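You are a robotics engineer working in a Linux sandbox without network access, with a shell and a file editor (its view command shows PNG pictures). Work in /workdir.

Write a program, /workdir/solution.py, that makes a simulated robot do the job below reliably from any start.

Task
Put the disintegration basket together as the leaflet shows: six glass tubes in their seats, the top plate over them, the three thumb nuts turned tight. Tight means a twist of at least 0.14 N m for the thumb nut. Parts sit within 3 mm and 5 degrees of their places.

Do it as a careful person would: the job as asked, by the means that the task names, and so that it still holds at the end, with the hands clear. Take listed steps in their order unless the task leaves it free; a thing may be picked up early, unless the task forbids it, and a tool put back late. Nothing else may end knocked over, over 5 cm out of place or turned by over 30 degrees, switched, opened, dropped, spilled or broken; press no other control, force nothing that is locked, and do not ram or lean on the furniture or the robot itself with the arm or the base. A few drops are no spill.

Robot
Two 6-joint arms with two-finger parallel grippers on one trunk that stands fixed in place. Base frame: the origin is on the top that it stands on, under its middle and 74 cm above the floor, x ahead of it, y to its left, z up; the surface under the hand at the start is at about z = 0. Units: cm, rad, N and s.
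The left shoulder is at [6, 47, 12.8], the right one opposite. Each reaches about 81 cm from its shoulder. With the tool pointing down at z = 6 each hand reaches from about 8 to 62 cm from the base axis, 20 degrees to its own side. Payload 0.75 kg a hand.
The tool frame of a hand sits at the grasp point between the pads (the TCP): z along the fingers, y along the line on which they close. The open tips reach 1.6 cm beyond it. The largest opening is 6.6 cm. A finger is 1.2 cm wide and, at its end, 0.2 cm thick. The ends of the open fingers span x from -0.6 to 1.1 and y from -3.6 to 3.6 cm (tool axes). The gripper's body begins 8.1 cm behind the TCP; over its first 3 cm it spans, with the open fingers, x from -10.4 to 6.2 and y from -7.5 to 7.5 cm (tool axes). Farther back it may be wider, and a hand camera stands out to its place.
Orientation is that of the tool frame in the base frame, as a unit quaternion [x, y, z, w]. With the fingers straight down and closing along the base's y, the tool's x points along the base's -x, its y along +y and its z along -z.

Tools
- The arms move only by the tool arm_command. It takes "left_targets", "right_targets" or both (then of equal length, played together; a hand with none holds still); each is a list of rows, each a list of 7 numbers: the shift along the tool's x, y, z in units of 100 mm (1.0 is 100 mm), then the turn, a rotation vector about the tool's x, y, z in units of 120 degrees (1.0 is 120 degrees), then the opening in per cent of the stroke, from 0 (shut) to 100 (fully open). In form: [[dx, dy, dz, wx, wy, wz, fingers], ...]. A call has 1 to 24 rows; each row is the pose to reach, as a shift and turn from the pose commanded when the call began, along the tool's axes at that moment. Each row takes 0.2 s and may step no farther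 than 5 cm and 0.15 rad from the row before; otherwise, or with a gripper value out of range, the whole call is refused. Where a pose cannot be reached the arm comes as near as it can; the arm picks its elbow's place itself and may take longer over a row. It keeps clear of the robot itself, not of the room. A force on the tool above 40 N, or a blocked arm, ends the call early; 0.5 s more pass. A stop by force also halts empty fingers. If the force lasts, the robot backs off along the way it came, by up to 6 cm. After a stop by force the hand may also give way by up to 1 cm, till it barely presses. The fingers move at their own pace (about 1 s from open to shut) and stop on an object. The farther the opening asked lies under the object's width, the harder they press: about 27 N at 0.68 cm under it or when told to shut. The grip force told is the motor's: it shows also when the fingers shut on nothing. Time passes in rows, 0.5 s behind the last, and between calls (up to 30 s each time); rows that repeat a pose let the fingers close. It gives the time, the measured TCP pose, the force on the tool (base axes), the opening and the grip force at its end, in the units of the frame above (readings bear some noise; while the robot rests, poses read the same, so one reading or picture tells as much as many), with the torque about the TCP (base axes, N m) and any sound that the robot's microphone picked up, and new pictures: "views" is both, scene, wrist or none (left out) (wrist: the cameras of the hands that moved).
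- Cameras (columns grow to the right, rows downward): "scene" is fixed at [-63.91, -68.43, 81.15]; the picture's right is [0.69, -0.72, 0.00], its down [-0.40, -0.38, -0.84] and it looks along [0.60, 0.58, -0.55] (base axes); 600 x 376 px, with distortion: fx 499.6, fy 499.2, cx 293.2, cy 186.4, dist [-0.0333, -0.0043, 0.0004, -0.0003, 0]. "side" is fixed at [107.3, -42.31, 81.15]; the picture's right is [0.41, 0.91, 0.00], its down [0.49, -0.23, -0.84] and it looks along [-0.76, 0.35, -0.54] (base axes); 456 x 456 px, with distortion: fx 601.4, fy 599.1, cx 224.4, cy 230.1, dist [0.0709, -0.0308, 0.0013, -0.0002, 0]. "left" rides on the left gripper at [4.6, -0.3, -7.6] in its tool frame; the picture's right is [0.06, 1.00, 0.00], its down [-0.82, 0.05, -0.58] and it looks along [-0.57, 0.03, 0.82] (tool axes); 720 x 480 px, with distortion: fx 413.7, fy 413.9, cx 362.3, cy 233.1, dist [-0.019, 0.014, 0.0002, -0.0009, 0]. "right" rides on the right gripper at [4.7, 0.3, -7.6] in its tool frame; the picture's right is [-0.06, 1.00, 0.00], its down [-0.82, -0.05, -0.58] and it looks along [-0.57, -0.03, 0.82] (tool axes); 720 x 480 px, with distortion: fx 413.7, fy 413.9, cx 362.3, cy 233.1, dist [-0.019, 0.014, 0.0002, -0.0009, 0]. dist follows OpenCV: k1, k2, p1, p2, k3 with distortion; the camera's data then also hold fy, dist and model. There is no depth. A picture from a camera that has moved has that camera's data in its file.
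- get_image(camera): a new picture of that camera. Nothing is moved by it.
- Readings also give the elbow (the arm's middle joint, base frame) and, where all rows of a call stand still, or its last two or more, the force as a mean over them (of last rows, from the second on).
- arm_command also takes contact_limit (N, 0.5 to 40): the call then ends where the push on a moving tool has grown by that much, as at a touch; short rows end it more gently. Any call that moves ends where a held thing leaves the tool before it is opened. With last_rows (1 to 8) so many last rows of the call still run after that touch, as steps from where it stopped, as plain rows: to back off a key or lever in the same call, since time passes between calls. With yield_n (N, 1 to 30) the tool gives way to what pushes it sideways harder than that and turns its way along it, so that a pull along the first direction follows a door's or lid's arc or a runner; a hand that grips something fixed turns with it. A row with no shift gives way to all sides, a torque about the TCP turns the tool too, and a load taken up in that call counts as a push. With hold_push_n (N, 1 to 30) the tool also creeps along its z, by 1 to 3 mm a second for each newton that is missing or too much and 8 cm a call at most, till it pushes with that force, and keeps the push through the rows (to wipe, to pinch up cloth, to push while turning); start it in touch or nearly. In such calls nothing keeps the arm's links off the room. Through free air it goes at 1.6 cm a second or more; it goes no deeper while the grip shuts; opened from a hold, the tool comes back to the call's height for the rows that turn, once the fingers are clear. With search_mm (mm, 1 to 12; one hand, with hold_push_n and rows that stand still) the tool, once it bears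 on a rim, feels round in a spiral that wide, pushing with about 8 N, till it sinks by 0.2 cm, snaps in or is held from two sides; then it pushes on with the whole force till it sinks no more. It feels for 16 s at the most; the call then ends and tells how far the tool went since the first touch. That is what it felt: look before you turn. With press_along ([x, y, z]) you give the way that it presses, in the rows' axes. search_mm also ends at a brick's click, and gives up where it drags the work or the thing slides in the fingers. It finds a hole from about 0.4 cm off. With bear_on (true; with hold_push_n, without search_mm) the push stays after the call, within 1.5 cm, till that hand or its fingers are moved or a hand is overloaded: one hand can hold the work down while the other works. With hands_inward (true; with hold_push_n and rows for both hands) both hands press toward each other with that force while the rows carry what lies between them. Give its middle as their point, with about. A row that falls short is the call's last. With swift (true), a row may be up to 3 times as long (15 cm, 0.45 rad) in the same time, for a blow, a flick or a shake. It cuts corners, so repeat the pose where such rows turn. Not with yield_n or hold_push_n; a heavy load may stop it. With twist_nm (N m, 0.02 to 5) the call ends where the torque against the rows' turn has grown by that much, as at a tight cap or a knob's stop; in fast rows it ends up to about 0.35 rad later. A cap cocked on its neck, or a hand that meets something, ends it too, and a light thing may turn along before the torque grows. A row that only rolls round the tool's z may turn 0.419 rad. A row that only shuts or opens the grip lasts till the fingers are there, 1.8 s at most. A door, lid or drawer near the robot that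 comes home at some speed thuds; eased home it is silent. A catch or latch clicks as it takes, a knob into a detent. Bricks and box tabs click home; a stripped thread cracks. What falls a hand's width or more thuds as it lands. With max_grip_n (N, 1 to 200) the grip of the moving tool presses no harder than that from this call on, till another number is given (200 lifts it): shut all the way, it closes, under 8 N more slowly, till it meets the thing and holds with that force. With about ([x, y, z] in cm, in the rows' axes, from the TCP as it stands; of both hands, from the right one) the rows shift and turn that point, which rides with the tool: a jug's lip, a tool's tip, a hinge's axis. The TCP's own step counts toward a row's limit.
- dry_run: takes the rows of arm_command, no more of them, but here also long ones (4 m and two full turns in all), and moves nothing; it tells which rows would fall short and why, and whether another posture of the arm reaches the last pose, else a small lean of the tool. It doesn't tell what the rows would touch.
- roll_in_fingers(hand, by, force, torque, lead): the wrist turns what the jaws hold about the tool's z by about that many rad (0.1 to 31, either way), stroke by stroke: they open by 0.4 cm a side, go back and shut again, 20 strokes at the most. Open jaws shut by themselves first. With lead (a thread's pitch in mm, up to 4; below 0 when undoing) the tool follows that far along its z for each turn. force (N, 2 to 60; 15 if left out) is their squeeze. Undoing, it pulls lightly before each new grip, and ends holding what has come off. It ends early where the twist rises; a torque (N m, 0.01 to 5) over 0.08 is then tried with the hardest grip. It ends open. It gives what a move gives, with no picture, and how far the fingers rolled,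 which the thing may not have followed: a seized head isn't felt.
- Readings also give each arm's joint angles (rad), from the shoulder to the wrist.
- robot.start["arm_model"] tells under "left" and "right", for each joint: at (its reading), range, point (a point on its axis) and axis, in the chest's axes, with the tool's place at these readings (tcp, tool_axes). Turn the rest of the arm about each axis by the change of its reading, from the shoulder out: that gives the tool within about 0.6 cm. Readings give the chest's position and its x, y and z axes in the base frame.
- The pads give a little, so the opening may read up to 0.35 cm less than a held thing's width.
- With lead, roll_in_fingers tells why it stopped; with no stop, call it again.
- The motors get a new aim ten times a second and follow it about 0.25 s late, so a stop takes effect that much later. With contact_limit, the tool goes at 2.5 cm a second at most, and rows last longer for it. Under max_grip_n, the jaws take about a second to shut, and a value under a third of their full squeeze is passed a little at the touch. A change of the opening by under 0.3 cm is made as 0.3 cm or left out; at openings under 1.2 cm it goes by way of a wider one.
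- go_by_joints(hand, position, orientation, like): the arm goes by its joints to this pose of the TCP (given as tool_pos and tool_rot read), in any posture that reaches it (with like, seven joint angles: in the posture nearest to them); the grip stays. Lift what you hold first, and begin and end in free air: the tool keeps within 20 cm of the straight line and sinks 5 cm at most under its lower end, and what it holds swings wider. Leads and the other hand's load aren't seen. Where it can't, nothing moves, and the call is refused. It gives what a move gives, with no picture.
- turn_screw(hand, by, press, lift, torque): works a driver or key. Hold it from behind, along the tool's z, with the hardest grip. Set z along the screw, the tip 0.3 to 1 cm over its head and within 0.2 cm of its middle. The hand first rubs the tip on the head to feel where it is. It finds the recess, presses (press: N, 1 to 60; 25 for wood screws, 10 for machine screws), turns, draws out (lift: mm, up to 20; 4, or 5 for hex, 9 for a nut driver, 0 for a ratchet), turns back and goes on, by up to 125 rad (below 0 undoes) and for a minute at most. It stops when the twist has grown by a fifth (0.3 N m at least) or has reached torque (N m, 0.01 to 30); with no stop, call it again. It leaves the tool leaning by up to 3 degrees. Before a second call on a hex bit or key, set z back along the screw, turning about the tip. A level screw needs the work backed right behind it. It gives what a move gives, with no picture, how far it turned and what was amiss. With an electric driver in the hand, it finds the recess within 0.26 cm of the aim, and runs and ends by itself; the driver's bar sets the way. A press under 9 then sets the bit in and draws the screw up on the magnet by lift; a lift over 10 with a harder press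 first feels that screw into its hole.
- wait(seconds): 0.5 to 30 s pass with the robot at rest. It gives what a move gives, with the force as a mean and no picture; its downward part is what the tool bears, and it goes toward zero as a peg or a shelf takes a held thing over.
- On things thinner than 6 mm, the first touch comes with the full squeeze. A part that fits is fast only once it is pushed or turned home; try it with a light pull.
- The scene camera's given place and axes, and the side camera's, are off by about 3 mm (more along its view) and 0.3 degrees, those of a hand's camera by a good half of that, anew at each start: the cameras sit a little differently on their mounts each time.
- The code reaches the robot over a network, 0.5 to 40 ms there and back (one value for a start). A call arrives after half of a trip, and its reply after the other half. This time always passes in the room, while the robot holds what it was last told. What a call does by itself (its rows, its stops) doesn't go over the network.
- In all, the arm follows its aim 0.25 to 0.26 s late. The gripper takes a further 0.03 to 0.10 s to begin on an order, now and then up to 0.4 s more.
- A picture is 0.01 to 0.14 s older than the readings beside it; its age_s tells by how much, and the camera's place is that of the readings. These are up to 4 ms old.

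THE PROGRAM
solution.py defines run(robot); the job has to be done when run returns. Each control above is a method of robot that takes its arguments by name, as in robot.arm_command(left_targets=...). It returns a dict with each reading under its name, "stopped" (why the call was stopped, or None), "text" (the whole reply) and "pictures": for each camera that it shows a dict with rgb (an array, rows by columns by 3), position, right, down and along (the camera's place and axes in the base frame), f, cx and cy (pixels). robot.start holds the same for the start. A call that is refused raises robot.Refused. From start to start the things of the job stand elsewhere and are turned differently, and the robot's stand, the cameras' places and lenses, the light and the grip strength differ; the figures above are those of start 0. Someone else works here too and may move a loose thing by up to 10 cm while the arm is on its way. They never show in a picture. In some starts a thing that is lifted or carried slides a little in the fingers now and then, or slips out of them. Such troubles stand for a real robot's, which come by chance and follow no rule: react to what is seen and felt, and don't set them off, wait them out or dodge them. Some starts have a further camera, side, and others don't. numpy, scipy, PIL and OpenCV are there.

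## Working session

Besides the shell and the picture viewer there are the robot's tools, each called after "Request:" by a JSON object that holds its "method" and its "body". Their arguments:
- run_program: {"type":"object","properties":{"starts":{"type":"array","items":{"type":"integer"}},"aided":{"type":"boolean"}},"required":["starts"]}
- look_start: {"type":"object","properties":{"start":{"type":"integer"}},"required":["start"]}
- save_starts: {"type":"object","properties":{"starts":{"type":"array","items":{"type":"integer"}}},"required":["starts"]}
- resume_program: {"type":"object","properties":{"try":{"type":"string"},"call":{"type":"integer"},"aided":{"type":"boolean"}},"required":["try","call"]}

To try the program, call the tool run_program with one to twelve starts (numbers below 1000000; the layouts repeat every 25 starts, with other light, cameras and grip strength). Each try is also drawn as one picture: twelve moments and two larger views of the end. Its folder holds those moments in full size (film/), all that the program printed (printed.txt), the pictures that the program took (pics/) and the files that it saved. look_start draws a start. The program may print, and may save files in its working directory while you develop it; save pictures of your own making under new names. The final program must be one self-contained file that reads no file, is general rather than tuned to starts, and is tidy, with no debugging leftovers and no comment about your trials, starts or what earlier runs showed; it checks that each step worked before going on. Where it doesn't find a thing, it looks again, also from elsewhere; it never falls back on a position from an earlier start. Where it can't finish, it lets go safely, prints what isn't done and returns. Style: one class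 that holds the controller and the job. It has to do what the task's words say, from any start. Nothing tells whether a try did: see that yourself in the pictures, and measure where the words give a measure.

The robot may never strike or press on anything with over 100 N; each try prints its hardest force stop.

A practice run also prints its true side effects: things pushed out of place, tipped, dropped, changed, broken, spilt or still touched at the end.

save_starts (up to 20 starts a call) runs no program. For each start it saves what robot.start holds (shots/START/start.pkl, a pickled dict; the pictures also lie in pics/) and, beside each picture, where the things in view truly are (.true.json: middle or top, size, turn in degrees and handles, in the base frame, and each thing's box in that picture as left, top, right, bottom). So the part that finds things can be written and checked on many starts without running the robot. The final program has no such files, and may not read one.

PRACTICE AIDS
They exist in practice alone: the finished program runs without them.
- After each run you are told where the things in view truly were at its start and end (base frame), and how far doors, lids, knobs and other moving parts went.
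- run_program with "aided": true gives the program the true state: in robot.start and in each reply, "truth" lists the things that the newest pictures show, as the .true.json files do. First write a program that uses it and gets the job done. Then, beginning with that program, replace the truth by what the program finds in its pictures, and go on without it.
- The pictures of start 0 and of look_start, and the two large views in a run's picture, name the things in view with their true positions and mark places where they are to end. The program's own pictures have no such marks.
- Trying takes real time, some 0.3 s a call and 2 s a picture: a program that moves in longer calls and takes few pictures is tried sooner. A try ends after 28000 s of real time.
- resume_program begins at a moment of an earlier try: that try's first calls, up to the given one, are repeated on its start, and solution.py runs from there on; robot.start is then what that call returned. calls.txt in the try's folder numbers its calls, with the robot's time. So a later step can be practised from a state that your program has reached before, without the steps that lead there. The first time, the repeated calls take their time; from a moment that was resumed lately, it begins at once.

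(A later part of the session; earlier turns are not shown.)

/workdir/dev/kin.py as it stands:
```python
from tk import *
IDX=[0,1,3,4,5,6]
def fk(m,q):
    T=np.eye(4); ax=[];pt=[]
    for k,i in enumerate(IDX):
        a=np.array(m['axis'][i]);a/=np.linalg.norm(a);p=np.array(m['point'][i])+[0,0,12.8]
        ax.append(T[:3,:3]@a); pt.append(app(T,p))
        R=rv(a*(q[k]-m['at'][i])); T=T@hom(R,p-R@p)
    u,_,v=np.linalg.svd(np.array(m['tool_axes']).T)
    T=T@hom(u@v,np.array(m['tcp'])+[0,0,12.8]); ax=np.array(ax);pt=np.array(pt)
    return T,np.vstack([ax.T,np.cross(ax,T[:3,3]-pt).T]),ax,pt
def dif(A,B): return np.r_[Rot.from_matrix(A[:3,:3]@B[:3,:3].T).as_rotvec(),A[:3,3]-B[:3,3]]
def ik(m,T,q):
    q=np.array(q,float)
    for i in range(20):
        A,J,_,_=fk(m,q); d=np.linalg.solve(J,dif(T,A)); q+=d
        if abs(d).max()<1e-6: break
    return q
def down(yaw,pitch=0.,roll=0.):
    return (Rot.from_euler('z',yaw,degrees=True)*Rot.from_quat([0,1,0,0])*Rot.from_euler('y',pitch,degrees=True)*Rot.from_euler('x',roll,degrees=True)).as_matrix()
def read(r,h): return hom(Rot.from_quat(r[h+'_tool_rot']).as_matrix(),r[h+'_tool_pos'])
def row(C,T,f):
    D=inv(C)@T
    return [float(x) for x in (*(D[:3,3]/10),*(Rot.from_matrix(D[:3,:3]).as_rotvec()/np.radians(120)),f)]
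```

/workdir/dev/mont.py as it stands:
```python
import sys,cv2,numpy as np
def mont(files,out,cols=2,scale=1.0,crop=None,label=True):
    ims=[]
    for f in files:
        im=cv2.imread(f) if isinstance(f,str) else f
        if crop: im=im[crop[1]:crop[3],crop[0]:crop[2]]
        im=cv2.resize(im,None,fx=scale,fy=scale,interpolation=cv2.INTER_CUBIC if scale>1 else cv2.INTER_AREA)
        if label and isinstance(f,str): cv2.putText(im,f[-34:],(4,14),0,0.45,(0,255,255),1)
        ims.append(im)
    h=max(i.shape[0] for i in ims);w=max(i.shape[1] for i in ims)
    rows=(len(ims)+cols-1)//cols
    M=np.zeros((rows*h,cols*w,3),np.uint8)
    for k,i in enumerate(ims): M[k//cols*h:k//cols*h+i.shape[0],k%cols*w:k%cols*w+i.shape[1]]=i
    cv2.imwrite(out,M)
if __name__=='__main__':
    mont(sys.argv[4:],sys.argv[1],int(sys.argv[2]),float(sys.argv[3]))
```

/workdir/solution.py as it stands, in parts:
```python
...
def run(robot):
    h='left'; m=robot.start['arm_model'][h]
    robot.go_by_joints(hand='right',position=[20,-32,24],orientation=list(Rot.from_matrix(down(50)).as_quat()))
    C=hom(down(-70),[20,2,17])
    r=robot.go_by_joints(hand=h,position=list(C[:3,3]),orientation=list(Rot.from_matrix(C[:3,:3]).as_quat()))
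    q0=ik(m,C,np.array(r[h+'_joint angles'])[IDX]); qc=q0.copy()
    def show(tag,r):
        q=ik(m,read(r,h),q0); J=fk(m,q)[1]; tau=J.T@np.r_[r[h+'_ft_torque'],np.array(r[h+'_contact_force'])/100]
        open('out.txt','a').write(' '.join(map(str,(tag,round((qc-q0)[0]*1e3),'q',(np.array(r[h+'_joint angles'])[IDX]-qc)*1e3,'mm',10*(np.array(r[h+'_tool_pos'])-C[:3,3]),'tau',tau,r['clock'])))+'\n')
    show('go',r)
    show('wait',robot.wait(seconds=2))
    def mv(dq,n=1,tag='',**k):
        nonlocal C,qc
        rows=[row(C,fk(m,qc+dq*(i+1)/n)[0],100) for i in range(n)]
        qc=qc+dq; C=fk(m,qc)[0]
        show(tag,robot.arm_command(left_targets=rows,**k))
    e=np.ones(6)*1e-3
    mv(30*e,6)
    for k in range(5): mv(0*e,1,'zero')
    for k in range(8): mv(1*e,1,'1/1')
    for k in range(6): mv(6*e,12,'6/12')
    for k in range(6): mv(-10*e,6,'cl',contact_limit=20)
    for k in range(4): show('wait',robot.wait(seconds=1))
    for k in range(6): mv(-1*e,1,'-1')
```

```bash
cd /workdir; mkdir -p src
cat > src/p1_geometry.py <<'E'
"""Assemble a disintegration basket: six glass tubes, the top plate, three thumb nuts.

The arms' readings are off by several degrees, so the program first calibrates each arm on
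pictures of the basket frame. Every part is then located with a hand camera by fitting its known
shape to the picture's edges, measured again in the fingers, and checked once it is in place.
Lengths are in cm, angles in rad; poses are 4 x 4 matrices in the base frame.
"""
import itertools
from types import SimpleNamespace as Record

import cv2
import numpy as np
from numpy.linalg import inv, norm
from scipy.optimize import least_squares
from scipy.spatial.transform import Rotation

HANDS = ('left', 'right')
X, Y, Z = np.eye(3)

# The parts. Frame and top plate share their pattern; z counts from a part's underside.
DISC_R, SEAT_RING, POST_RING = 4.6, 2.88, 3.95
SEAT_ANGLES = np.radians(np.arange(0, 360, 60))
POST_ANGLES = np.radians([90, 210, 330])
FRAME_TOP, SEAT_EDGE, SEAT_FLOOR, SEAT_R = 1.0, 0.88, 0.4, 1.26
POST_R, STUD_R, SHOULDER, POST_TOP = 0.395, 0.24, 7.6, 9.15
PLATE_TOP, HOLE_R, EYE_R, STEM_R, STEM_TOP = 0.6, 1.285, 0.28, 0.595, 4.66
TUBE_R, BORE_R, TUBE_L = 1.24, 1.05, 7.75
NUT_R, NUT_H, COLLAR_R, COLLAR_H, THREAD_R = 0.98, 1.2, 0.6, 0.35, 0.25

# The arms' servos, per joint: half the friction dead band, and the sag per N m of gravity load.
DEAD_BAND = np.array([3.0, 13.0, 4.5, 2.0, 2.5, 2.5]) * 1e-3
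SAG = np.array([0.0, 2.7, 2.5, 15.0, 5.0, 0.0]) * 1e-3
JOINTS = [0, 1, 3, 4, 5, 6]
TIP = 1.6
STROKE = 6.6


# ---------------------------------------------------------------------------------- geometry

def pose(rotation=None, position=(0, 0, 0)):
    T = np.eye(4)
    if rotation is not None:
        T[:3, :3] = rotation
    T[:3, 3] = position
    return T


def turn(vector):
    return cv2.Rodrigues(np.asarray(vector, float))[0]


def turn_vector(rotation):
    return Rotation.from_matrix(rotation).as_rotvec()


def nudge(step):
    """The pose of a small motion given as rotation vector and shift."""
    return pose(turn(step[:3]), step[3:])


def flat_pose(x, y, z, yaw=0.0):
    return pose(turn(yaw * Z), (x, y, z))


def shifted(T, shift):
    return pose(T[:3, :3], T[:3, 3] + shift)


def apply(T, points):
    return np.asarray(points) @ T[:3, :3].T + T[:3, 3]


def difference(A, B):
    """Rotation vector and shift, in base axes, that take pose B to pose A."""
    return np.r_[turn_vector(A[:3, :3] @ B[:3, :3].T), A[:3, 3] - B[:3, 3]]


def blend(A, B, share):
    step = share * difference(B, A)
    return pose(turn(step[:3]) @ A[:3, :3], A[:3, 3] + step[3:])


def unit(v):
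    return v / (norm(v, axis=-1, keepdims=True) + 1e-12)


def polar(angle, radius=1.0, z=0.0):
    return np.array([radius * np.cos(angle), radius * np.sin(angle), z])


def heading(v):
    return np.arctan2(v[1], v[0])


def wrap(angle, period=2 * np.pi):
    return (angle + period / 2) % period - period / 2


def nearest_rotation(matrix):
    u, _, v = np.linalg.svd(matrix)
    return u @ v


def align(a, b):
    """The least rotation that takes direction a to direction b."""
    axis = np.cross(a, b)
    if norm(axis) < 1e-9:
        return np.eye(3) if a @ b > 0 else turn(np.pi * unit(np.cross(a, (0.6, 0.8, 0.0))))
    return turn(unit(axis) * np.arctan2(norm(axis), a @ b))


def axis_pose(position, axis):
    return pose(align(Z, unit(np.asarray(axis, float))), position)


def downward(yaw, pitch=0.0):
    """Tool axes with the fingers down and the camera facing yaw; pitch swings the fingers back."""
    return turn(yaw * Z) @ np.diag([-1.0, 1.0, -1.0]) @ turn(pitch * Y)


# -------------------------------------------------------------------------------- kinematics

def make_chain(model, chest):
    axes = unit(np.array(model['axis'], float)[JOINTS])
    tool = pose(nearest_rotation(np.array(model['tool_axes']).T), np.add(model['tcp'], chest))
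    return Record(axes=axes, points=np.array(model['point'])[JOINTS] + chest, tool=tool,
                  at=np.array(model['at'])[JOINTS], limits=np.array(model['range'])[JOINTS])


def forward(chain, q):
    """The tool's pose, and the direction and a point of each joint's axis."""
    R, t = np.eye(3), np.zeros(3)
    axes, points = np.empty((6, 3)), np.empty((6, 3))
    for j, angle in enumerate(q - chain.at):
        axes[j], points[j] = R @ chain.axes[j], R @ chain.points[j] + t
        R = R @ turn(chain.axes[j] * angle)
        t = points[j] - R @ chain.points[j]
    return pose(R, t) @ chain.tool, axes, points


def jacobian(T, axes, points):
    return np.vstack([axes.T, np.cross(axes, T[:3, 3] - points).T])


def inverse(chain, goal, seed):
    """Joint angles near seed that give the pose, or None."""
    q = np.array(seed, float)
    for _ in range(30):
        T, axes, points = forward(chain, q)
        J = jacobian(T, axes, points)
        step = np.linalg.solve(J.T @ J + 1e-6 * np.eye(6), J.T @ difference(goal, T))
        size = np.abs(step).max()
        q += step * min(1.0, 0.5 / max(size, 1e-9))
        if size < 1e-5:
            return q if norm(difference(goal, T)) < 0.01 else None
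    return None


def gravity_load(chain, q):
    """A rough figure for the torque that the arm's own weight puts on each joint."""
    T, axes, p = forward(chain, q)
    masses = ((0.3 * p[1] + 0.7 * p[2], 0.8, 1), ((p[2] + p[4]) / 2, 0.7, 2), ((p[4] + T[:3, 3]) / 2, 0.9, 4))
    load = np.zeros(6)
    for centre, mass, last in masses:
        load[:last + 1] += mass * (np.cross(centre - p, -0.0981 * Z) * axes).sum(1)[:last + 1]
    return load

E
cat > src/p2_vision.py <<'E'

# ---------------------------------------------------------------------------------- pictures

def make_view(picture):
    rgb = np.asarray(picture['rgb'], np.uint8)
    axes = np.array([picture['right'], picture['down'], picture['along']], float).T
    return Record(rgb=rgb, pose=pose(nearest_rotation(axes), picture['position']),
                  focal=np.array([picture['f'], picture.get('fy', picture['f'])]),
                  centre=np.array([picture['cx'], picture['cy']]),
                  dist=np.array(picture.get('dist', np.zeros(5)), float))


def layers(view):
    """Brightness, greenness and blueness of the picture, each lightly smoothed."""
    r, g, b = cv2.split(cv2.GaussianBlur(view.rgb.astype(np.float32), (0, 0), 0.7))
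    colour = [cv2.GaussianBlur(c, (0, 0), 0.8) for c in (g - (r + b) / 2, b - r)]
    return cv2.merge([0.3 * r + 0.59 * g + 0.11 * b] + colour)


def to_pixels(view, points):
    """Pixel positions of points given in the camera's axes."""
    depth = np.maximum(points[..., 2], 0.5)
    x, y = points[..., 0] / depth, points[..., 1] / depth
    r = np.minimum(x * x + y * y, 2.0)
    k1, k2, p1, p2, k3 = view.dist
    k = 1 + r * (k1 + r * (k2 + r * k3))
    return np.stack([x * k + 2 * p1 * x * y + p2 * (r + 2 * x * x),
                     y * k + 2 * p2 * x * y + p1 * (r + 2 * y * y)], -1) * view.focal + view.centre


def project(view, points):
    return to_pixels(view, apply(inv(view.pose), points))


def rays(view, pixels):
    K = np.array([[view.focal[0], 0, view.centre[0]], [0, view.focal[1], view.centre[1]], [0, 0, 1]])
    xy = cv2.undistortPoints(np.reshape(pixels, (-1, 1, 2)).astype(float), K, view.dist)[:, 0]
    return np.c_[xy, np.ones(len(xy))] @ view.pose[:3, :3].T


def on_level(view, pixels, z):
    """Where the rays through these pixels meet the level z."""
    d = rays(view, pixels)
    eye = view.pose[:3, 3]
    return eye + d * ((z - eye[2]) / np.minimum(d[:, 2], -1e-3))[:, None]


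def sample(image, pixels, outside=None):
    """Interpolated picture values at pixel positions of any shape."""
    flat = np.reshape(pixels, (-1, 2)).astype(np.float32)
    count = len(flat)
    grid = np.resize(flat, (count // 1024 + 1, 1024, 2))
    border = cv2.BORDER_REPLICATE if outside is None else cv2.BORDER_CONSTANT
    values = cv2.remap(image, grid, None, cv2.INTER_LINEAR, borderMode=border, borderValue=outside or 0)
    return values.reshape(-1, *image.shape[2:])[:count].reshape(*np.shape(pixels)[:-1], *image.shape[2:])


def finger_mask(view):
    """True where the picture shows the room, False on the hand's own fingers and at the border."""
    mask = np.full(view.rgb.shape[:2], 255, np.uint8)
    for side in (-1, 1):
        corners = FINGER_SHAPE * (1, side, 1) + (0, side * view.opening / 2, 0)
        seen = apply(inv(view.mount), np.vstack([a + s * (b - a) for a, b in itertools.combinations(corners, 2)
                                                 for s in (0, 0.25, 0.5, 0.75, 1)]))
        seen = seen[seen[:, 2] > 1.5]
        cv2.fillConvexPoly(mask, cv2.convexHull(np.rint(to_pixels(view, seen)).astype(np.int32)), 0)
    return cv2.erode(mask, np.ones((9, 9), np.uint8), borderValue=0).astype(np.float32) / 255


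def prepared(view):
    """The view with its layers and finger mask worked out."""
    if not hasattr(view, 'layers'):
        view.layers, view.free = layers(view), finger_mask(view)
    return view


# ------------------------------------------------------------------------------- edge models
# An edge model is an array with a row per point: position, outward normal, tangent, polarity
# (+1: brighter outside, -1: darker outside, 0: either) and the number of its group.

def rim_edges(centre, radius, count, polarity=0, group=0):
    a = (np.arange(count) + 0.5) * 2 * np.pi / count
    out = np.c_[np.cos(a), np.sin(a), np.zeros(count)]
    return np.c_[centre + radius * out, out, np.cross(Z, out), np.tile((polarity, group), (count, 1))]


def side_edges(centre, radius, low, high, count, eye, polarity=0, group=0):
    """The two outlines of an upright cylinder as seen from eye."""
    to_eye = eye[:2] - np.asarray(centre)[:2]
    if norm(to_eye) < 1.5 * radius:
        return np.zeros((0, 11))
    rows = []
    for side in (-1, 1):
        out = polar(heading(to_eye) + side * np.arccos(radius / norm(to_eye)))
        rows += [np.r_[centre[:2] + radius * out[:2], z, out, Z, polarity, group] for z in np.linspace(low, high, count)]
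    return np.array(rows)


def behind(points, eye, centre, radius, low, high):
    """Which points an upright cylinder hides from eye."""
    d = eye - points[:, :3]
    offset = points[:, :2] - np.asarray(centre)[:2]
    rise = np.where(np.abs(d[:, 2]) < 1e-6, 1e-6, d[:, 2])
    ends = np.sort(np.clip([(low - points[:, 2]) / rise, (high - points[:, 2]) / rise], 0, 1), axis=0)
    t = np.clip(-(offset * d[:, :2]).sum(1) / ((d[:, :2] ** 2).sum(1) + 1e-9), ends[0], ends[1])
    return (norm(offset + t[:, None] * d[:, :2], axis=1) < radius) & (ends[1] > ends[0])


def frame_edges(eye):
    """Groups: 0 base rim, 1 seats, 2 posts, 3 studs."""
    E = np.vstack([rim_edges(FRAME_TOP * Z, DISC_R, 90, -1, 0)]
                  + [rim_edges(polar(a, SEAT_RING, SEAT_EDGE), SEAT_R, 30, 1, 1) for a in SEAT_ANGLES])
    posts = [polar(a, POST_RING) for a in POST_ANGLES]
    for post in posts:
        E = E[~behind(E, eye, post, POST_R + 0.15, FRAME_TOP, POST_TOP + 0.1)]
    return np.vstack([E] + [side_edges(p, POST_R, 2.2, SHOULDER - 0.4, 10, eye, 0, 2) for p in posts]
                     + [side_edges(p, STUD_R, SHOULDER + 0.6, POST_TOP - 0.3, 3, eye, 0, 3) for p in posts])


def plate_edges(eye):
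    """Groups: 0 rim, 1 tube holes, 2 eyes for the studs, 3 stem."""
    E = np.vstack([rim_edges(PLATE_TOP * Z, DISC_R + 0.015, 90, -1, 0)]
                  + [rim_edges(polar(a, SEAT_RING, PLATE_TOP), HOLE_R, 30, 1, 1) for a in SEAT_ANGLES]
                  + [rim_edges(polar(a, POST_RING, PLATE_TOP), EYE_R, 12, 1, 2) for a in POST_ANGLES])
    E = E[~behind(E, eye, 0 * Z, STEM_R + 0.15, PLATE_TOP, STEM_TOP + 0.1)]
    return np.vstack([E, side_edges(0 * Z, STEM_R, 1.8, STEM_TOP - 0.4, 8, eye, 0, 3)])


# ------------------------------------------------------------------------------ edge fitting

def edges_in_picture(view, M, E):
    """Pixels and outward picture normals of the model's points; M takes the model to the camera."""
    P = apply(M, E[:, :3])
    pixels = to_pixels(view, P)
    outward = to_pixels(view, P + 0.01 * E[:, 3:6] @ M[:3, :3].T) - pixels
    along = to_pixels(view, P + 0.01 * E[:, 6:9] @ M[:3, :3].T) - pixels
    normals = unit(np.c_[along[:, 1], -along[:, 0]])
    return pixels, normals * np.where((normals * outward).sum(1) < 0, -1, 1)[:, None]


def edge_strength(view, pixels, normals, polarity, offsets):
    """How steeply the picture changes across each edge point, at these offsets along its normal."""
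    step = offsets[1] - offsets[0]
    s = np.r_[offsets[0] - step, offsets, offsets[-1] + step]
    line = pixels[:, None] + s[None, :, None] * normals[:, None]
    along = np.c_[-normals[:, 1], normals[:, 0]][:, None]
    profile = sum(sample(view.layers, line + k * along) for k in (-1, 0, 1)) / 3
    slope = (profile[:, 2:] - profile[:, :-2]) / (2 * step)
    return np.where(polarity[:, None] == 0, norm(slope * (1, 2.5, 0.8), axis=2), slope[..., 0] * polarity[:, None])


def search_edges(view, pixels, normals, polarity, reach):
    """The offset to the picture's edge for each point, and whether one was found."""
    s = np.arange(-reach - 0.5, reach + 0.51, 0.5)
    d = edge_strength(view, pixels, normals, polarity, s)
    middle = d[:, 1:-1]
    peak = (middle >= d[:, :-2]) & (middle > d[:, 2:]) & (middle > 1.5)
    merit = np.where(peak, np.sqrt(np.clip(middle, 0, 20)) * np.exp(-0.5 * (s[1:-1] / (0.8 * reach)) ** 2), 0)
    k, i = merit.argmax(1) + 1, np.arange(len(d))
    a, b, c = d[i, k - 1], d[i, k], d[i, k + 1]
    return s[k] + 0.5 * np.clip(0.5 * (a - c) / np.minimum(a - 2 * b + c, -1e-6), -1, 1), merit.max(1) > 0


def visible_edges(view, T, model):
    M = inv(view.pose) @ T
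    E = model(inv(M)[:3, 3])
    if len(E) == 0:
        return M, E, np.zeros((0, 2)), np.zeros((0, 2))
    pixels, normals = edges_in_picture(view, M, E)
    seen = sample(view.free, pixels, 0) > 0.5
    return M, E[seen], pixels[seen], normals[seen]


FREE = np.array([0.2, 0.2, 0.2, 5, 5, 5])
LEVEL = np.array([0.003, 0.003, 0.2, 5, 5, 0.05])


def fit_model(views, T, model, reaches=(6, 4, 3, 2, 2), slack=FREE):
    """Fit an edge model to the views, starting at pose T.

    slack is how far the pose may plausibly lie from T: turns about and shifts along its own axes.
    """
    start, prior = T, np.diag(1.0 / np.asarray(slack, float) ** 2)
    result = Record(pose=T, score=0.0, count=0, groups={}, information=prior)
    for reach in reaches:
        rows = []
        for view in views:
            M, E, pixels, normals = visible_edges(prepared(view), T, model)
            if len(E):
                offset, found = search_edges(view, pixels, normals, E[:, 9], reach)
                slopes = [((to_pixels(view, apply(M @ nudge(d), E[:, :3])) - pixels) * normals).sum(1) / 1e-4
                          for d in np.eye(6) * 1e-4]
                rows.append(np.c_[np.array(slopes).T, offset, found, E[:, 10]])
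        if not rows:
            return result
        rows = np.vstack(rows)
        J, offset, found, group = rows[:, :6], rows[:, 6], rows[:, 7] > 0, rows[:, 8]
        moved = difference(inv(start) @ T, np.eye(4))
        step = np.zeros(6)
        for _ in range(6):
            weight = found / (1 + ((offset - J @ step) / (0.35 * reach)) ** 2) ** 2
            information = J.T @ (J * weight[:, None])
            step = np.linalg.solve(information + prior, J.T @ (weight * offset) - prior @ moved)
        T = T @ nudge(step)
        good = found & (np.abs(offset - J @ step) < 1.0)
        result = Record(pose=T, score=good.mean(), count=len(good), information=information,
                        groups={int(g): good[group == g].mean() for g in np.unique(group)})
    return result


def slide_model(views, T, model, shifts):
    """The merit of the model at each of these shifts (base axes) from pose T."""
    total, count = np.zeros(len(shifts)), 0
    for view in views:
        M, E, _, normals = visible_edges(prepared(view), T, model)
        if len(E) == 0:
            continue
        if not hasattr(view, 'slopes'):
            smooth = cv2.GaussianBlur(view.layers, (0, 0), 1.2)[..., 0]
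            slope = cv2.merge([cv2.Sobel(smooth, cv2.CV_32F, *d) / 8 for d in ((1, 0), (0, 1))])
            view.slopes = slope * (view.free / (norm(slope, axis=2) + 1.5))[..., None]
        points = apply(M, E[:, :3])[None] + (shifts @ view.pose[:3, :3])[:, None]
        across = (sample(view.slopes, to_pixels(view, points), 0) * normals).sum(2)
        total += np.where(E[:, 9] == 0, 1.3 * np.abs(across) - 0.3, across * E[:, 9]).sum(1)
        count += len(E)
    return total / max(count, 20)


def square_grid(half, step):
    a = np.arange(-half, half + 1e-6, step)
    return np.array([(x, y, 0.0) for x in a for y in a])


# --------------------------------------------------------------------------- frame and plate

def top_down(view, z, area, step):
    """Pixel positions of a grid on level z that covers area = (x0, y0, x1, y1), and their visibility."""
    x, y = np.meshgrid(np.arange(area[0], area[2], step), np.arange(area[1], area[3], step))
    points = apply(inv(view.pose), np.stack([x, y, np.full_like(x, z)], -1))
    pixels = to_pixels(view, points).astype(np.float32)
    return pixels, sample(prepared(view).free, pixels, 0) * (points[..., 2] > 3)


def peaks(image, spacing, least, most):
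    """Column, row and value of the strongest local maxima."""
    image = image.astype(np.float32)
    rows, columns = np.nonzero((image >= cv2.dilate(image, np.ones((2 * spacing + 1,) * 2))) & (image > least))
    order = np.argsort(-image[rows, columns])[:most]
    return [(columns[i], rows[i], image[rows[i], columns[i]]) for i in order]


def disc_candidates(view, z, area, step=0.125):
    """Places and turns at which a disc with six holes shows on level z."""
    pixels, seen = top_down(view, z, area, step)
    image = cv2.GaussianBlur(sample(view.layers, pixels)[..., 0], (0, 0), 1.2)
    gx, gy = (cv2.Sobel(image, cv2.CV_32F, *d) / 8 for d in ((1, 0), (0, 1)))
    scale = (seen / (np.hypot(gx, gy) + 1.5)).astype(np.float32)
    half = int(DISC_R / step) + 2
    yaws = np.radians(np.arange(0, 60, 7.5))
    merits = []
    for yaw in yaws:
        E = np.vstack([rim_edges(0 * Z, DISC_R, 120, -1)]
                      + [rim_edges(polar(a + yaw, SEAT_RING), SEAT_R, 40, 1) for a in SEAT_ANGLES])
        cells = np.rint(E[:, :2] / step).astype(int) + half
        merit = 0
        for axis, slope in enumerate((gx, gy)):
            kernel = np.zeros((2 * half + 1,) * 2, np.float32)
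            np.add.at(kernel, (cells[:, 1], cells[:, 0]), E[:, 3 + axis] * E[:, 9] / len(E))
            merit = merit + cv2.filter2D(slope * scale, -1, kernel, borderType=cv2.BORDER_CONSTANT)
        merits.append(merit)
    merits = np.array(merits)
    return [(area[0] + c * step, area[1] + r * step, yaws[merits[:, r, c].argmax()])
            for c, r, _ in peaks(merits.max(0), half // 2, 0.3, 4)]


def find_disc(view, kind, area, z=0.0):
    """The best fit of the frame or the top plate standing near level z within area, or None."""
    model, top = (frame_edges, FRAME_TOP) if kind == 'frame' else (plate_edges, PLATE_TOP)
    best = None
    for x, y, yaw in disc_candidates(view, z + top, area):
        flat = fit_model([view], flat_pose(x, y, z, yaw), lambda eye: (E := model(eye))[E[:, 10] < 2], (8, 6, 4, 3, 2))
        for extra in (0, np.pi / 3) if flat.score > 0.5 else ():
            fit = fit_model([view], flat.pose @ flat_pose(0, 0, 0, extra), model, (4, 3, 2, 2))
            fit.merit = min(fit.score, fit.groups.get(2, 0))
            if fit.merit > 0.55 and fit.count > 150 and fit.pose[2, 2] > 0.93 and (not best or fit.merit > best.merit):
                best = fit
    return best

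E
cat > src/p1b_hand.py <<'E'

# One finger, as the corners of its hull in tool axes, with its pad at y = 0.
FINGER_SHAPE = np.array([(x, y, z) for z, x0, x1, thick in ((1.6, -0.6, 0.6, 0.2), (-5.0, -1.6, 1.8, 3.8), (-8.1, -1.6, 1.8, 3.8))
                         for x in (x0, x1) for y in (0, thick)])
E
cat > src/p5_control.py <<'E'

class Trouble(Exception):
    """A step did not work and has to be tried afresh."""


class BasketJob:
    """The controller of both arms, and the job."""

    # ------------------------------------------------------------------------------ the arms

    def __init__(self, robot):
        self.robot = robot
        start = robot.start
        self.arms = {}
        for hand in HANDS:
            chain = make_chain(start['arm_model'][hand], np.array(start['chest position']))
            seen = make_view(start['pictures'][hand] if hand in start['pictures']
                             else robot.get_image(camera=hand)['pictures'][hand])
            self.arms[hand] = Record(
                chain=chain, q=chain.at.copy(), aim=None, bias=np.zeros(6), fingers=100.0,
                given_mount=inv(chain.tool) @ seen.pose, offsets=np.zeros(6), mount_error=np.zeros(6), sightings=[])
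        self.note(start)
        for arm in self.arms.values():
            arm.aim = arm.q - SAG * gravity_load(arm.chain, arm.q)
        self.frame = None

    def note(self, reply):
        """Take the readings of a reply."""
        for hand, arm in self.arms.items():
            q = np.array(reply[hand + '_joint angles'])[JOINTS]
            T, axes, points = forward(arm.chain, q)
            J = jacobian(T, axes, points)[3:]
            arm.q = q + J.T @ np.linalg.solve(J @ J.T + 100 * np.eye(3), reply[hand + '_tool_pos'] - T[:3, 3])
            arm.opening = reply[hand + '_opening']
            arm.force = np.array(reply[hand + '_contact_force'])
            arm.torque = np.array(reply[hand + '_ft_torque'])
        return reply

    def tool(self, hand, q=None):
        """The calibrated pose of the tool."""
        arm = self.arms[hand]
        return forward(arm.chain, (arm.q if q is None else q) + arm.offsets)[0]

    def mount(self, hand):
        """The calibrated pose of the hand's camera in the tool frame."""
        arm = self.arms[hand]
        return arm.given_mount @ nudge(arm.mount_error)

    def shoulder(self, hand):
        return self.arms[hand].chain.points[1]

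    def outward(self, hand, point):
        """The heading from the arm's shoulder to the point."""
        return heading(np.asarray(point)[:2] - self.shoulder(hand)[:2])

    def solve(self, hand, T, seed=None):
        """Joint readings at which the tool has the pose T, elbow up and clear of all limits, or None."""
        arm = self.arms[hand]
        chain = arm.chain
        if seed is None:
            wrist = T[:3, 3] - norm(chain.tool[:3, 3] - chain.points[4]) * T[:3, 2]
            if norm(wrist - chain.points[1]) > norm(chain.points[2] - chain.points[1]) + norm(chain.points[4] - chain.points[2]):
                return None
            swing = wrap(self.outward(hand, wrist) - self.outward(hand, chain.points[4]))
            seed = np.array([chain.at[0] + swing * chain.axes[0, 2], 0.0, 1.8, 0.0, 1.3, 0.0])
            for _ in range(2):
                now, axes, _ = forward(chain, seed)
                ahead = align(T[:3, 2], now[:3, 2]) @ T[:3, 0]
                seed[5] += np.arctan2(np.cross(now[:3, 0], ahead) @ axes[5], now[:3, 0] @ ahead)
        else:
            seed = seed + arm.offsets
        q = inverse(chain, T, seed)
        if q is None:
            return None
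        q = q - arm.offsets
        q[5] = wrap(q[5])
        inside = (q > chain.limits[:, 0] + 0.07).all() and (q < chain.limits[:, 1] - 0.07).all()
        return q if inside and q[2] > 0.3 and q[4] > 0.25 and abs(q[3]) < 2.2 else None

    def line(self, hand, goal, step=1.0, start=None):
        """Joint readings along the straight way to goal, or None where the arm cannot follow it."""
        q = self.arms[hand].q if start is None else start
        begin = self.tool(hand, q)
        way = difference(goal, begin)
        count = int(max(norm(way[3:]) / step, norm(way[:3]) / 0.1)) + 1
        path = []
        for k in range(1, count + 1):
            ahead = self.solve(hand, blend(begin, goal, k / count), q)
            if ahead is None or np.abs(ahead - q).max() > 0.6:
                return None
            path.append(q := ahead)
        return path

    def sweep(self, hand, start, goal, step=3.5):
        """Joint readings along the straight way in joint space."""
        arm = self.arms[hand]
        coarse = [forward(arm.chain, start + s * (goal - start))[0] for s in np.linspace(0, 1, 7)]
        ways = np.array([difference(b, a) for a, b in zip(coarse, coarse[1:])])
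        count = int(6 * max(norm(ways[:, 3:], axis=1).max() / step, norm(ways[:, :3], axis=1).max() / 0.11)) + 1
        return [start + (goal - start) * k / count for k in range(1, count + 1)]

    def follow(self, hand, path, fingers=None, learn=True, **options):
        """Drive through a list of joint readings, leading each joint by its sag and friction."""
        arm = self.arms[hand]
        if fingers is not None:
            arm.fingers = float(np.clip(100 * fingers / STROKE, 0, 100))
        aims, q, aim = [], arm.q, arm.aim
        sense = np.zeros(6)
        for ahead in path:
            moving = np.abs(ahead - q) > 0.0007
            sense = np.where(moving, np.sign(ahead - q), sense)
            rest = ahead + arm.bias - SAG * gravity_load(arm.chain, ahead)
            aim = np.where(sense != 0, rest + sense * DEAD_BAND, aim)
            aims.append(aim)
            q = np.where(moving, ahead, q)
        reply = self.send(hand, aims + [aim], **options)
        if learn and not reply['stopped']:
            arm.bias += np.where(sense != 0, 0.6 * np.clip(path[-1] - arm.q, -0.03, 0.03), 0)
        return reply

    def send(self, hand, aims, **options):
        """Send motor aims as rows of arm_command."""
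        arm = self.arms[hand]
        steps, last = [], arm.aim
        for aim in aims:
            way = difference(forward(arm.chain, aim)[0], forward(arm.chain, last)[0])
            count = int(max(norm(way[3:]) / 4.6, norm(way[:3]) / 0.14)) + 1
            steps += [last + (aim - last) * k / count for k in range(1, count + 1)]
            last = aim
        for first in range(0, len(steps), 24):
            back = inv(forward(arm.chain, arm.aim)[0])
            moves = [back @ forward(arm.chain, aim)[0] for aim in steps[first:first + 24]]
            rows = [[*map(float, np.r_[M[:3, 3] / 10, turn_vector(M[:3, :3]) / np.radians(120)]), arm.fingers] for M in moves]
            reply = self.note(self.robot.arm_command(**{hand + '_targets': rows}, **options))
            arm.aim = steps[first:first + 24][-1]
            if reply['stopped']:
                self.lose_aim(hand)
                break
        return reply

    def lose_aim(self, hand):
        """After a move that the robot ended by itself, guess the motors' aim from the readings."""
        arm = self.arms[hand]
        arm.aim = arm.q + arm.bias - SAG * gravity_load(arm.chain, arm.q)

    def jump(self, hand, q):
        """Go by joints to these readings; this also makes the motors' aim known exactly."""
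        arm = self.arms[hand]
        aim = q - SAG * gravity_load(arm.chain, q) + np.sign(q - arm.q) * DEAD_BAND
        T = forward(arm.chain, aim)[0]
        reply = self.note(self.robot.go_by_joints(
            hand=hand, position=T[:3, 3].tolist(), orientation=Rotation.from_matrix(T[:3, :3]).as_quat().tolist(),
            like=np.insert(aim, 2, 0.0).tolist()))
        arm.aim, arm.bias = aim, np.zeros(6)
        if reply['stopped']:
            self.lose_aim(hand)
        return reply

    def move(self, hand, goal, step=1.0, **options):
        """Move the tool straight to a pose."""
        path = self.line(hand, goal, step)
        if path is None:
            raise Trouble('a pose is out of reach')
        return self.follow(hand, path, **options)

    def settle(self, hand, goal, within=0.05, point=(0, 0, 0), height=0.15, tries=8):
        """Move to a pose and correct until the given point of the tool lies close to its place."""
        for _ in range(tries):
            now = self.tool(hand)
            miss = apply(goal, point) - apply(now, point)
            if norm(miss[:2]) < within and abs(miss[2]) < height and norm(difference(goal, now)[:3]) < 0.012:
                return True
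            if self.move(hand, goal)['stopped']:
                raise Trouble('the arm was stopped')
        return False

    def grip(self, hand, width, **options):
        """Set the fingers to a width and give them time to get there."""
        arm = self.arms[hand]
        arm.fingers = float(np.clip(100 * width / STROKE, 0, 100))
        self.send(hand, [arm.aim] * 3, **options)
        return arm.opening

    def look(self, hand):
        """A new picture of the hand's camera, with the calibrated pose of the camera."""
        arm = self.arms[hand]
        view = make_view(self.robot.get_image(camera=hand)['pictures'][hand])
        q = inverse(arm.chain, view.pose @ inv(arm.given_mount), arm.q)
        if q is not None:
            arm.q = q
        view.hand, view.q, view.opening = hand, arm.q.copy(), arm.opening
        return self.place_view(view)

    def place_view(self, view):
        view.mount = self.mount(view.hand)
        view.tool = self.tool(view.hand, view.q)
        view.pose = view.tool @ view.mount
        return view

    def viewpoint(self, hand, target, distance, yaw, pitch=0.0, angle=0.42):
        """The tool pose that shows target at this distance, angle away from the tool's z."""
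        R = downward(yaw, pitch)
        sight = R @ (-np.sin(angle), 0, np.cos(angle))
        return pose(R, np.asarray(target) - distance * sight - R @ self.mount(hand)[:3, 3])

    # --------------------------------------------------------------------------- calibration

    def add_sighting(self, view, fit, thing):
        """Keep a fitted picture of a thing that stands level and has not moved, for calibration."""
        spread = inv(fit.information) + np.diag([0.0015] * 3 + [0.03] * 3) ** 2
        self.arms[view.hand].sightings.append(Record(
            q=view.q, seen=inv(view.pose) @ fit.pose, weight=np.linalg.cholesky(inv(spread)).T, thing=thing, guess=fit.pose))

    def calibrate(self):
        """Find each arm's joint offsets and camera mount that make all sightings agree."""
        guesses = {s.thing: s.guess for arm in self.arms.values() for s in arm.sightings}
        things = list(guesses)
        spread = np.array([0.04, 0.015, 0.015, 0.06, 0.03, 0.05] + [0.003] * 3 + [0.17] * 3)

        def place(x, thing):
            T, (dx, dy, yaw) = guesses[thing], x[24 + 3 * things.index(thing):][:3]
            return flat_pose(T[0, 3] + dx, T[1, 3] + dy, 0, heading(T[:3, 0]) + yaw)

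        def misfit(x):
            out = []
            for k, arm in enumerate(self.arms.values()):
                errors = x[12 * k:12 * k + 12]
                mount = arm.given_mount @ nudge(errors[6:])
                for s in arm.sightings:
                    seen = forward(arm.chain, s.q + errors[:6])[0] @ mount @ s.seen
                    out.append(s.weight @ difference(inv(seen) @ place(x, s.thing), np.eye(4)))
                out.append(errors / spread)
            return np.concatenate(out)

        x = np.concatenate([np.r_[arm.offsets, arm.mount_error] for arm in self.arms.values()] + [np.zeros(3 * len(things))])
        scale = np.r_[spread, spread, np.tile([1, 1, 0.05], len(things))]
        x = least_squares(misfit, x, x_scale=scale, max_nfev=4).x
        result = least_squares(misfit, x, x_scale=scale, loss='soft_l1', f_scale=2.0, max_nfev=5)
        for k, arm in enumerate(self.arms.values()):
            arm.offsets, arm.mount_error = result.x[12 * k:12 * k + 6], result.x[12 * k + 6:12 * k + 12]
        return {thing: place(result.x, thing) for thing in things}, np.sqrt(np.mean(result.fun ** 2))

E
cat > dev/build.sh <<'E'
#!/bin/bash
cd /workdir; cat src/p*.py > dev/main.py; python3 -c "import ast;ast.parse(open('dev/main.py').read())"
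E
chmod +x dev/build.sh; ls src; mv src/p1b_hand.py src/p1z_hand.py
cat > dev/harness.py <<'E'
import pickle, time, os
import numpy as np
class Proxy:
    """logs every call; pictures are not kept (they lie in pics/)"""
    def __init__(s,robot,name='log.pkl'):
        s.r=robot; s.start=robot.start; s.Refused=robot.Refused; s.n=0; s.f=open(name,'wb'); s.truth=robot.start.get('truth'); s.t0=time.time(); s.clock=0
        s.put(('start',{},s.slim(robot.start)))
    def slim(s,r):
        r=dict(r)
        if 'pictures' in r: r['pictures']={c:{k:v for k,v in p.items() if k!='rgb'} for c,p in r['pictures'].items()}
        return r
    def put(s,x): pickle.dump(x,s.f); s.f.flush()
    def __getattr__(s,name):
        def call(**k):
            try: r=getattr(s.r,name)(**k)
            except s.Refused as e:
                s.put((name,k,dict(refused=str(e)))); raise
            s.n+=1; s.put((name,k,s.slim(r))); s.clock=r.get('clock',s.clock)
            if r.get('truth'): s.truth=r['truth']
            return r
        return call
def load(f):
    out=[]
    with open(f,'rb') as h:
        while True:
            try: out.append(pickle.load(h))
            except EOFError: return out
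def slimview(v):
    import copy
    v=copy.copy(v)
    for a in ('layers','free','slopes'):
        if hasattr(v,a): delattr(v,a)
    return v
E
cat > dev/exp1.py <<'E'
from main import *
from harness import *
np.set_printoptions(precision=2,suppress=True,linewidth=200)
AREA=(2,-24,40,24)
def boot(j):
    for h,s in (('left',1),('right',-1)):
        j.jump(h,j.solve(h,pose(downward(-s*1.0),(19,s*27,24))))
    for h,s in (('left',1),('right',-1)):
        T=j.viewpoint(h,(20,0,1),30,-s*1.25,0.1); j.jump(h,j.solve(h,T)); j.send(h,[j.arms[h].aim])
        v=j.look(h); f=find_disc(v,'frame',AREA)
        F=f.pose; j.add_sighting(v,f,'frame'); n=1
        for yaw,pitch,dist,ang in ((0,0,23,.42),(1.2,0,22,.42),(0.6,-0.35,24,.45),(0,0.3,21,.5),(-0.6,-0.35,24,.45),(-1.3,0,22,.42),(0,-0.45,26,.5)):
            c=F[:3,3]+Z; T=j.viewpoint(h,c,dist,j.outward(h,c)+yaw*s,pitch,ang); q=j.solve(h,T)
            if q is None: continue
            j.follow(h,j.sweep(h,j.arms[h].q,q)); v=j.look(h); f=find_disc(v,'frame',(c[0]-9,c[1]-9,c[0]+9,c[1]+9))
            if f is None: print('miss',h,yaw,pitch); continue
            k=round(wrap(heading(F[:3,0])-heading(f.pose[:3,0]))/(2*np.pi/3)); f=fit_model([v],f.pose@flat_pose(0,0,0,k*2*np.pi/3),frame_edges,(2,2))
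            j.add_sighting(v,f,'frame'); n+=1
        if h=='left': F0=F
        j.jump(h,j.solve(h,pose(downward(-s*1.0),(19,s*27,24))))
    # same labelling for both arms
    for sg in j.arms['right'].sightings:
        k=round(wrap(heading(F0[:3,0])-heading(sg.guess[:3,0]))/(2*np.pi/3)); A=flat_pose(0,0,0,k*2*np.pi/3)
        sg.seen=sg.seen@A; sg.guess=sg.guess@A; B=np.kron(np.eye(2),A[:3,:3]); sg.weight=sg.weight@B
    t=time.process_time(); P,rms=j.calibrate(); j.frame=P['frame']
    print('frame',j.frame[:3,3],np.degrees(heading(j.frame[:3,0]))%120,'rms',rms,[len(a.sightings) for a in j.arms.values()],time.process_time()-t)
    for a in j.arms.values(): print(np.degrees(a.offsets),a.mount_error[3:])
def run(robot):
    R=Proxy(robot); j=BasketJob(R); boot(j)
    views=[]
    # the left hand seen by the right camera
    j.grip('left',2.5)
    for yaw in range(-160,181,45):
      for pitch in (0,):
        T=pose(downward(np.radians(yaw)-1.2,pitch),(20,12,14)); q=j.solve('left',T)
        if q is None: continue
        j.follow('left',j.sweep('left',j.arms['left'].q,q))
        for tgt,dist,p in (((20,12,20),32,-0.95),((20,12,16),24,-0.75)):
            q=j.solve('right',j.viewpoint('right',tgt,dist,1.45,p,.6))
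            if q is None: print('no',dist); continue
            j.follow('right',j.sweep('right',j.arms['right'].q,q)); v=j.look('right'); v.other=j.tool('left'); v.oo=j.arms['left'].opening; views.append(v)
    pickle.dump(views,open('views.pkl','wb'))
E
cat > dev/use.sh <<'E'
#!/bin/bash
cd /workdir; dev/build.sh; printf "import sys; sys.path.insert(0,'/workdir/dev')\nfrom $1 import run\n" > solution.py
E
chmod +x dev/use.sh; dev/use.sh exp1; cd dev; python3 -c "
from main import *; import pickle
s=pickle.load(open('../shots/18/start.pkl','rb'))
j=BasketJob(Record(start=s))
for tgt,dist,p in (((20,12,20),32,-0.95),((20,12,16),24,-0.75)):
  T=j.viewpoint('right',tgt,dist,1.45,p,.6); print(T[:3,3],j.solve('right',T))
print(j.solve('left',pose(downward(-1),(19,27,24))),j.mount('left'))
"
```

```text
p1_geometry.py
p1b_hand.py
p2_vision.py
p5_control.py
[ 17.34966044 -10.97931091  20.07482767] [ 1.12954559 -0.38856459  2.33898119  0.78765006  0.36966589 -0.94439798]
[18.34763274 -2.75792254 18.91674932] [ 1.23542125 -0.06094568  1.95631074  0.29237536  0.52718845 -0.41351116]
[ 9.94379281e-01 -3.96944578e-01  1.92764299e+00  5.75433225e-05
  1.61150802e+00 -6.48158859e-03] [[ 5.97200043e-02 -8.16469988e-01 -5.74291111e-01  4.64164889e+00]
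 [ 9.98214817e-01  4.93288089e-02  3.36726458e-02 -3.60934289e-01]
 [ 8.36391751e-04 -5.75276827e-01  8.17958356e-01 -7.66712606e+00]
 [ 0.00000000e+00  0.00000000e+00  0.00000000e+00  1.00000000e+00]]
```

```bash
cd /workdir; sed -i 's/((20,12,16),24,-0.75)/((20,12,16),26,-0.75)/' dev/exp1.py; dev/use.sh exp1
```

```text
(no output)
```

Request:
{"method": "run_program", "body": {"starts": [18], "aided": true}}

```text
start 18: the program ran to its end; ended at 97 s after 80 calls; force stops 0; side effects: none; picture: runs/008_start18/film.png
truly, at the start (base frame, cm): basket frame middle [20.6, -0.5, 4.6], turned -14.0 degrees; basket tube middle [13.4, 34.4, 3.9], turned 34.0 degrees; basket tube middle [20.2, 24.0, 4.7], turned -152.0 degrees; basket tube middle [16.6, 15.2, 4.7], turned -173.0 degrees; basket tube middle [29.9, 21.3, 1.2], turned -90.0 degrees; basket tube middle [8.2, 24.9, 1.3], turned -86.0 degrees; basket tube middle [23.8, 13.0, 3.9], turned -53.0 degrees; basket top plate middle [23.0, -19.0, 3.2], turned 58.0 degrees; thumb nut middle [10.1, -31.0, 0.6], turned -5.0 degrees; thumb nut middle [21.6, -36.5, 0.6], turned 63.0 degrees; thumb nut middle [23.8, -30.4, 1.4], turned -140.0 degrees; basket leaflet middle [43.0, 6.1, 13.3], turned -92.0 degrees; basket tube holder middle [20.0, 23.5, 1.0], turned -90.0 degrees; top plate holder middle [21.2, -24.7, 0.4], turned -88.0 degrees
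truly, at the end (base frame, cm): basket frame middle [20.6, -0.5, 4.6], turned -14.0 degrees; basket tube middle [13.4, 34.4, 3.9], turned 34.0 degrees; basket tube middle [20.2, 24.0, 4.7], turned -152.0 degrees; basket tube middle [16.6, 15.2, 4.7], turned -173.0 degrees; basket tube middle [29.9, 21.3, 1.2], turned -90.0 degrees; basket tube middle [8.2, 24.9, 1.3], turned -86.0 degrees; basket tube middle [23.8, 13.0, 3.9], turned -53.0 degrees; basket top plate middle [23.0, -19.0, 3.2], turned 58.0 degrees; thumb nut middle [10.1, -31.0, 0.6], turned -5.0 degrees; thumb nut middle [21.6, -36.5, 0.6], turned 63.0 degrees; thumb nut middle [23.8, -30.4, 1.4], turned -140.0 degrees; basket tube holder middle [20.0, 23.5, 1.0], turned -90.0 degrees; basket leaflet middle [43.0, 6.1, 13.3], turned -92.0 degrees; top plate holder middle [21.2, -24.7, 0.4], turned -88.0 degrees
frame [20.74 -0.63  0.  ] 106.14579164581606 rms 0.5707223184352054 [8, 8] 0.5446044689999998
[ 0.91  0.64 -0.35 -1.52 -0.9   1.43] [-0.12 -0.1   0.02]
[ 0.55  0.19  0.21 -1.59 -0.87  0.05] [ 0.09 -0.08  0.06]
```

```bash
cd /workdir; d=$(ls -d runs/*_start18|tail -1); python3 - <<E
import sys,pickle; sys.path.insert(0,'dev')
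from mont import *
V=pickle.load(open('$d/views.pkl','rb'))
mont([v.rgb[::-1,::-1,::-1].copy() for v in V[::2]]+[V[3].rgb[::-1,::-1,::-1].copy()],'v/a.png',3,0.8)
E
```

```text
(no output)
```

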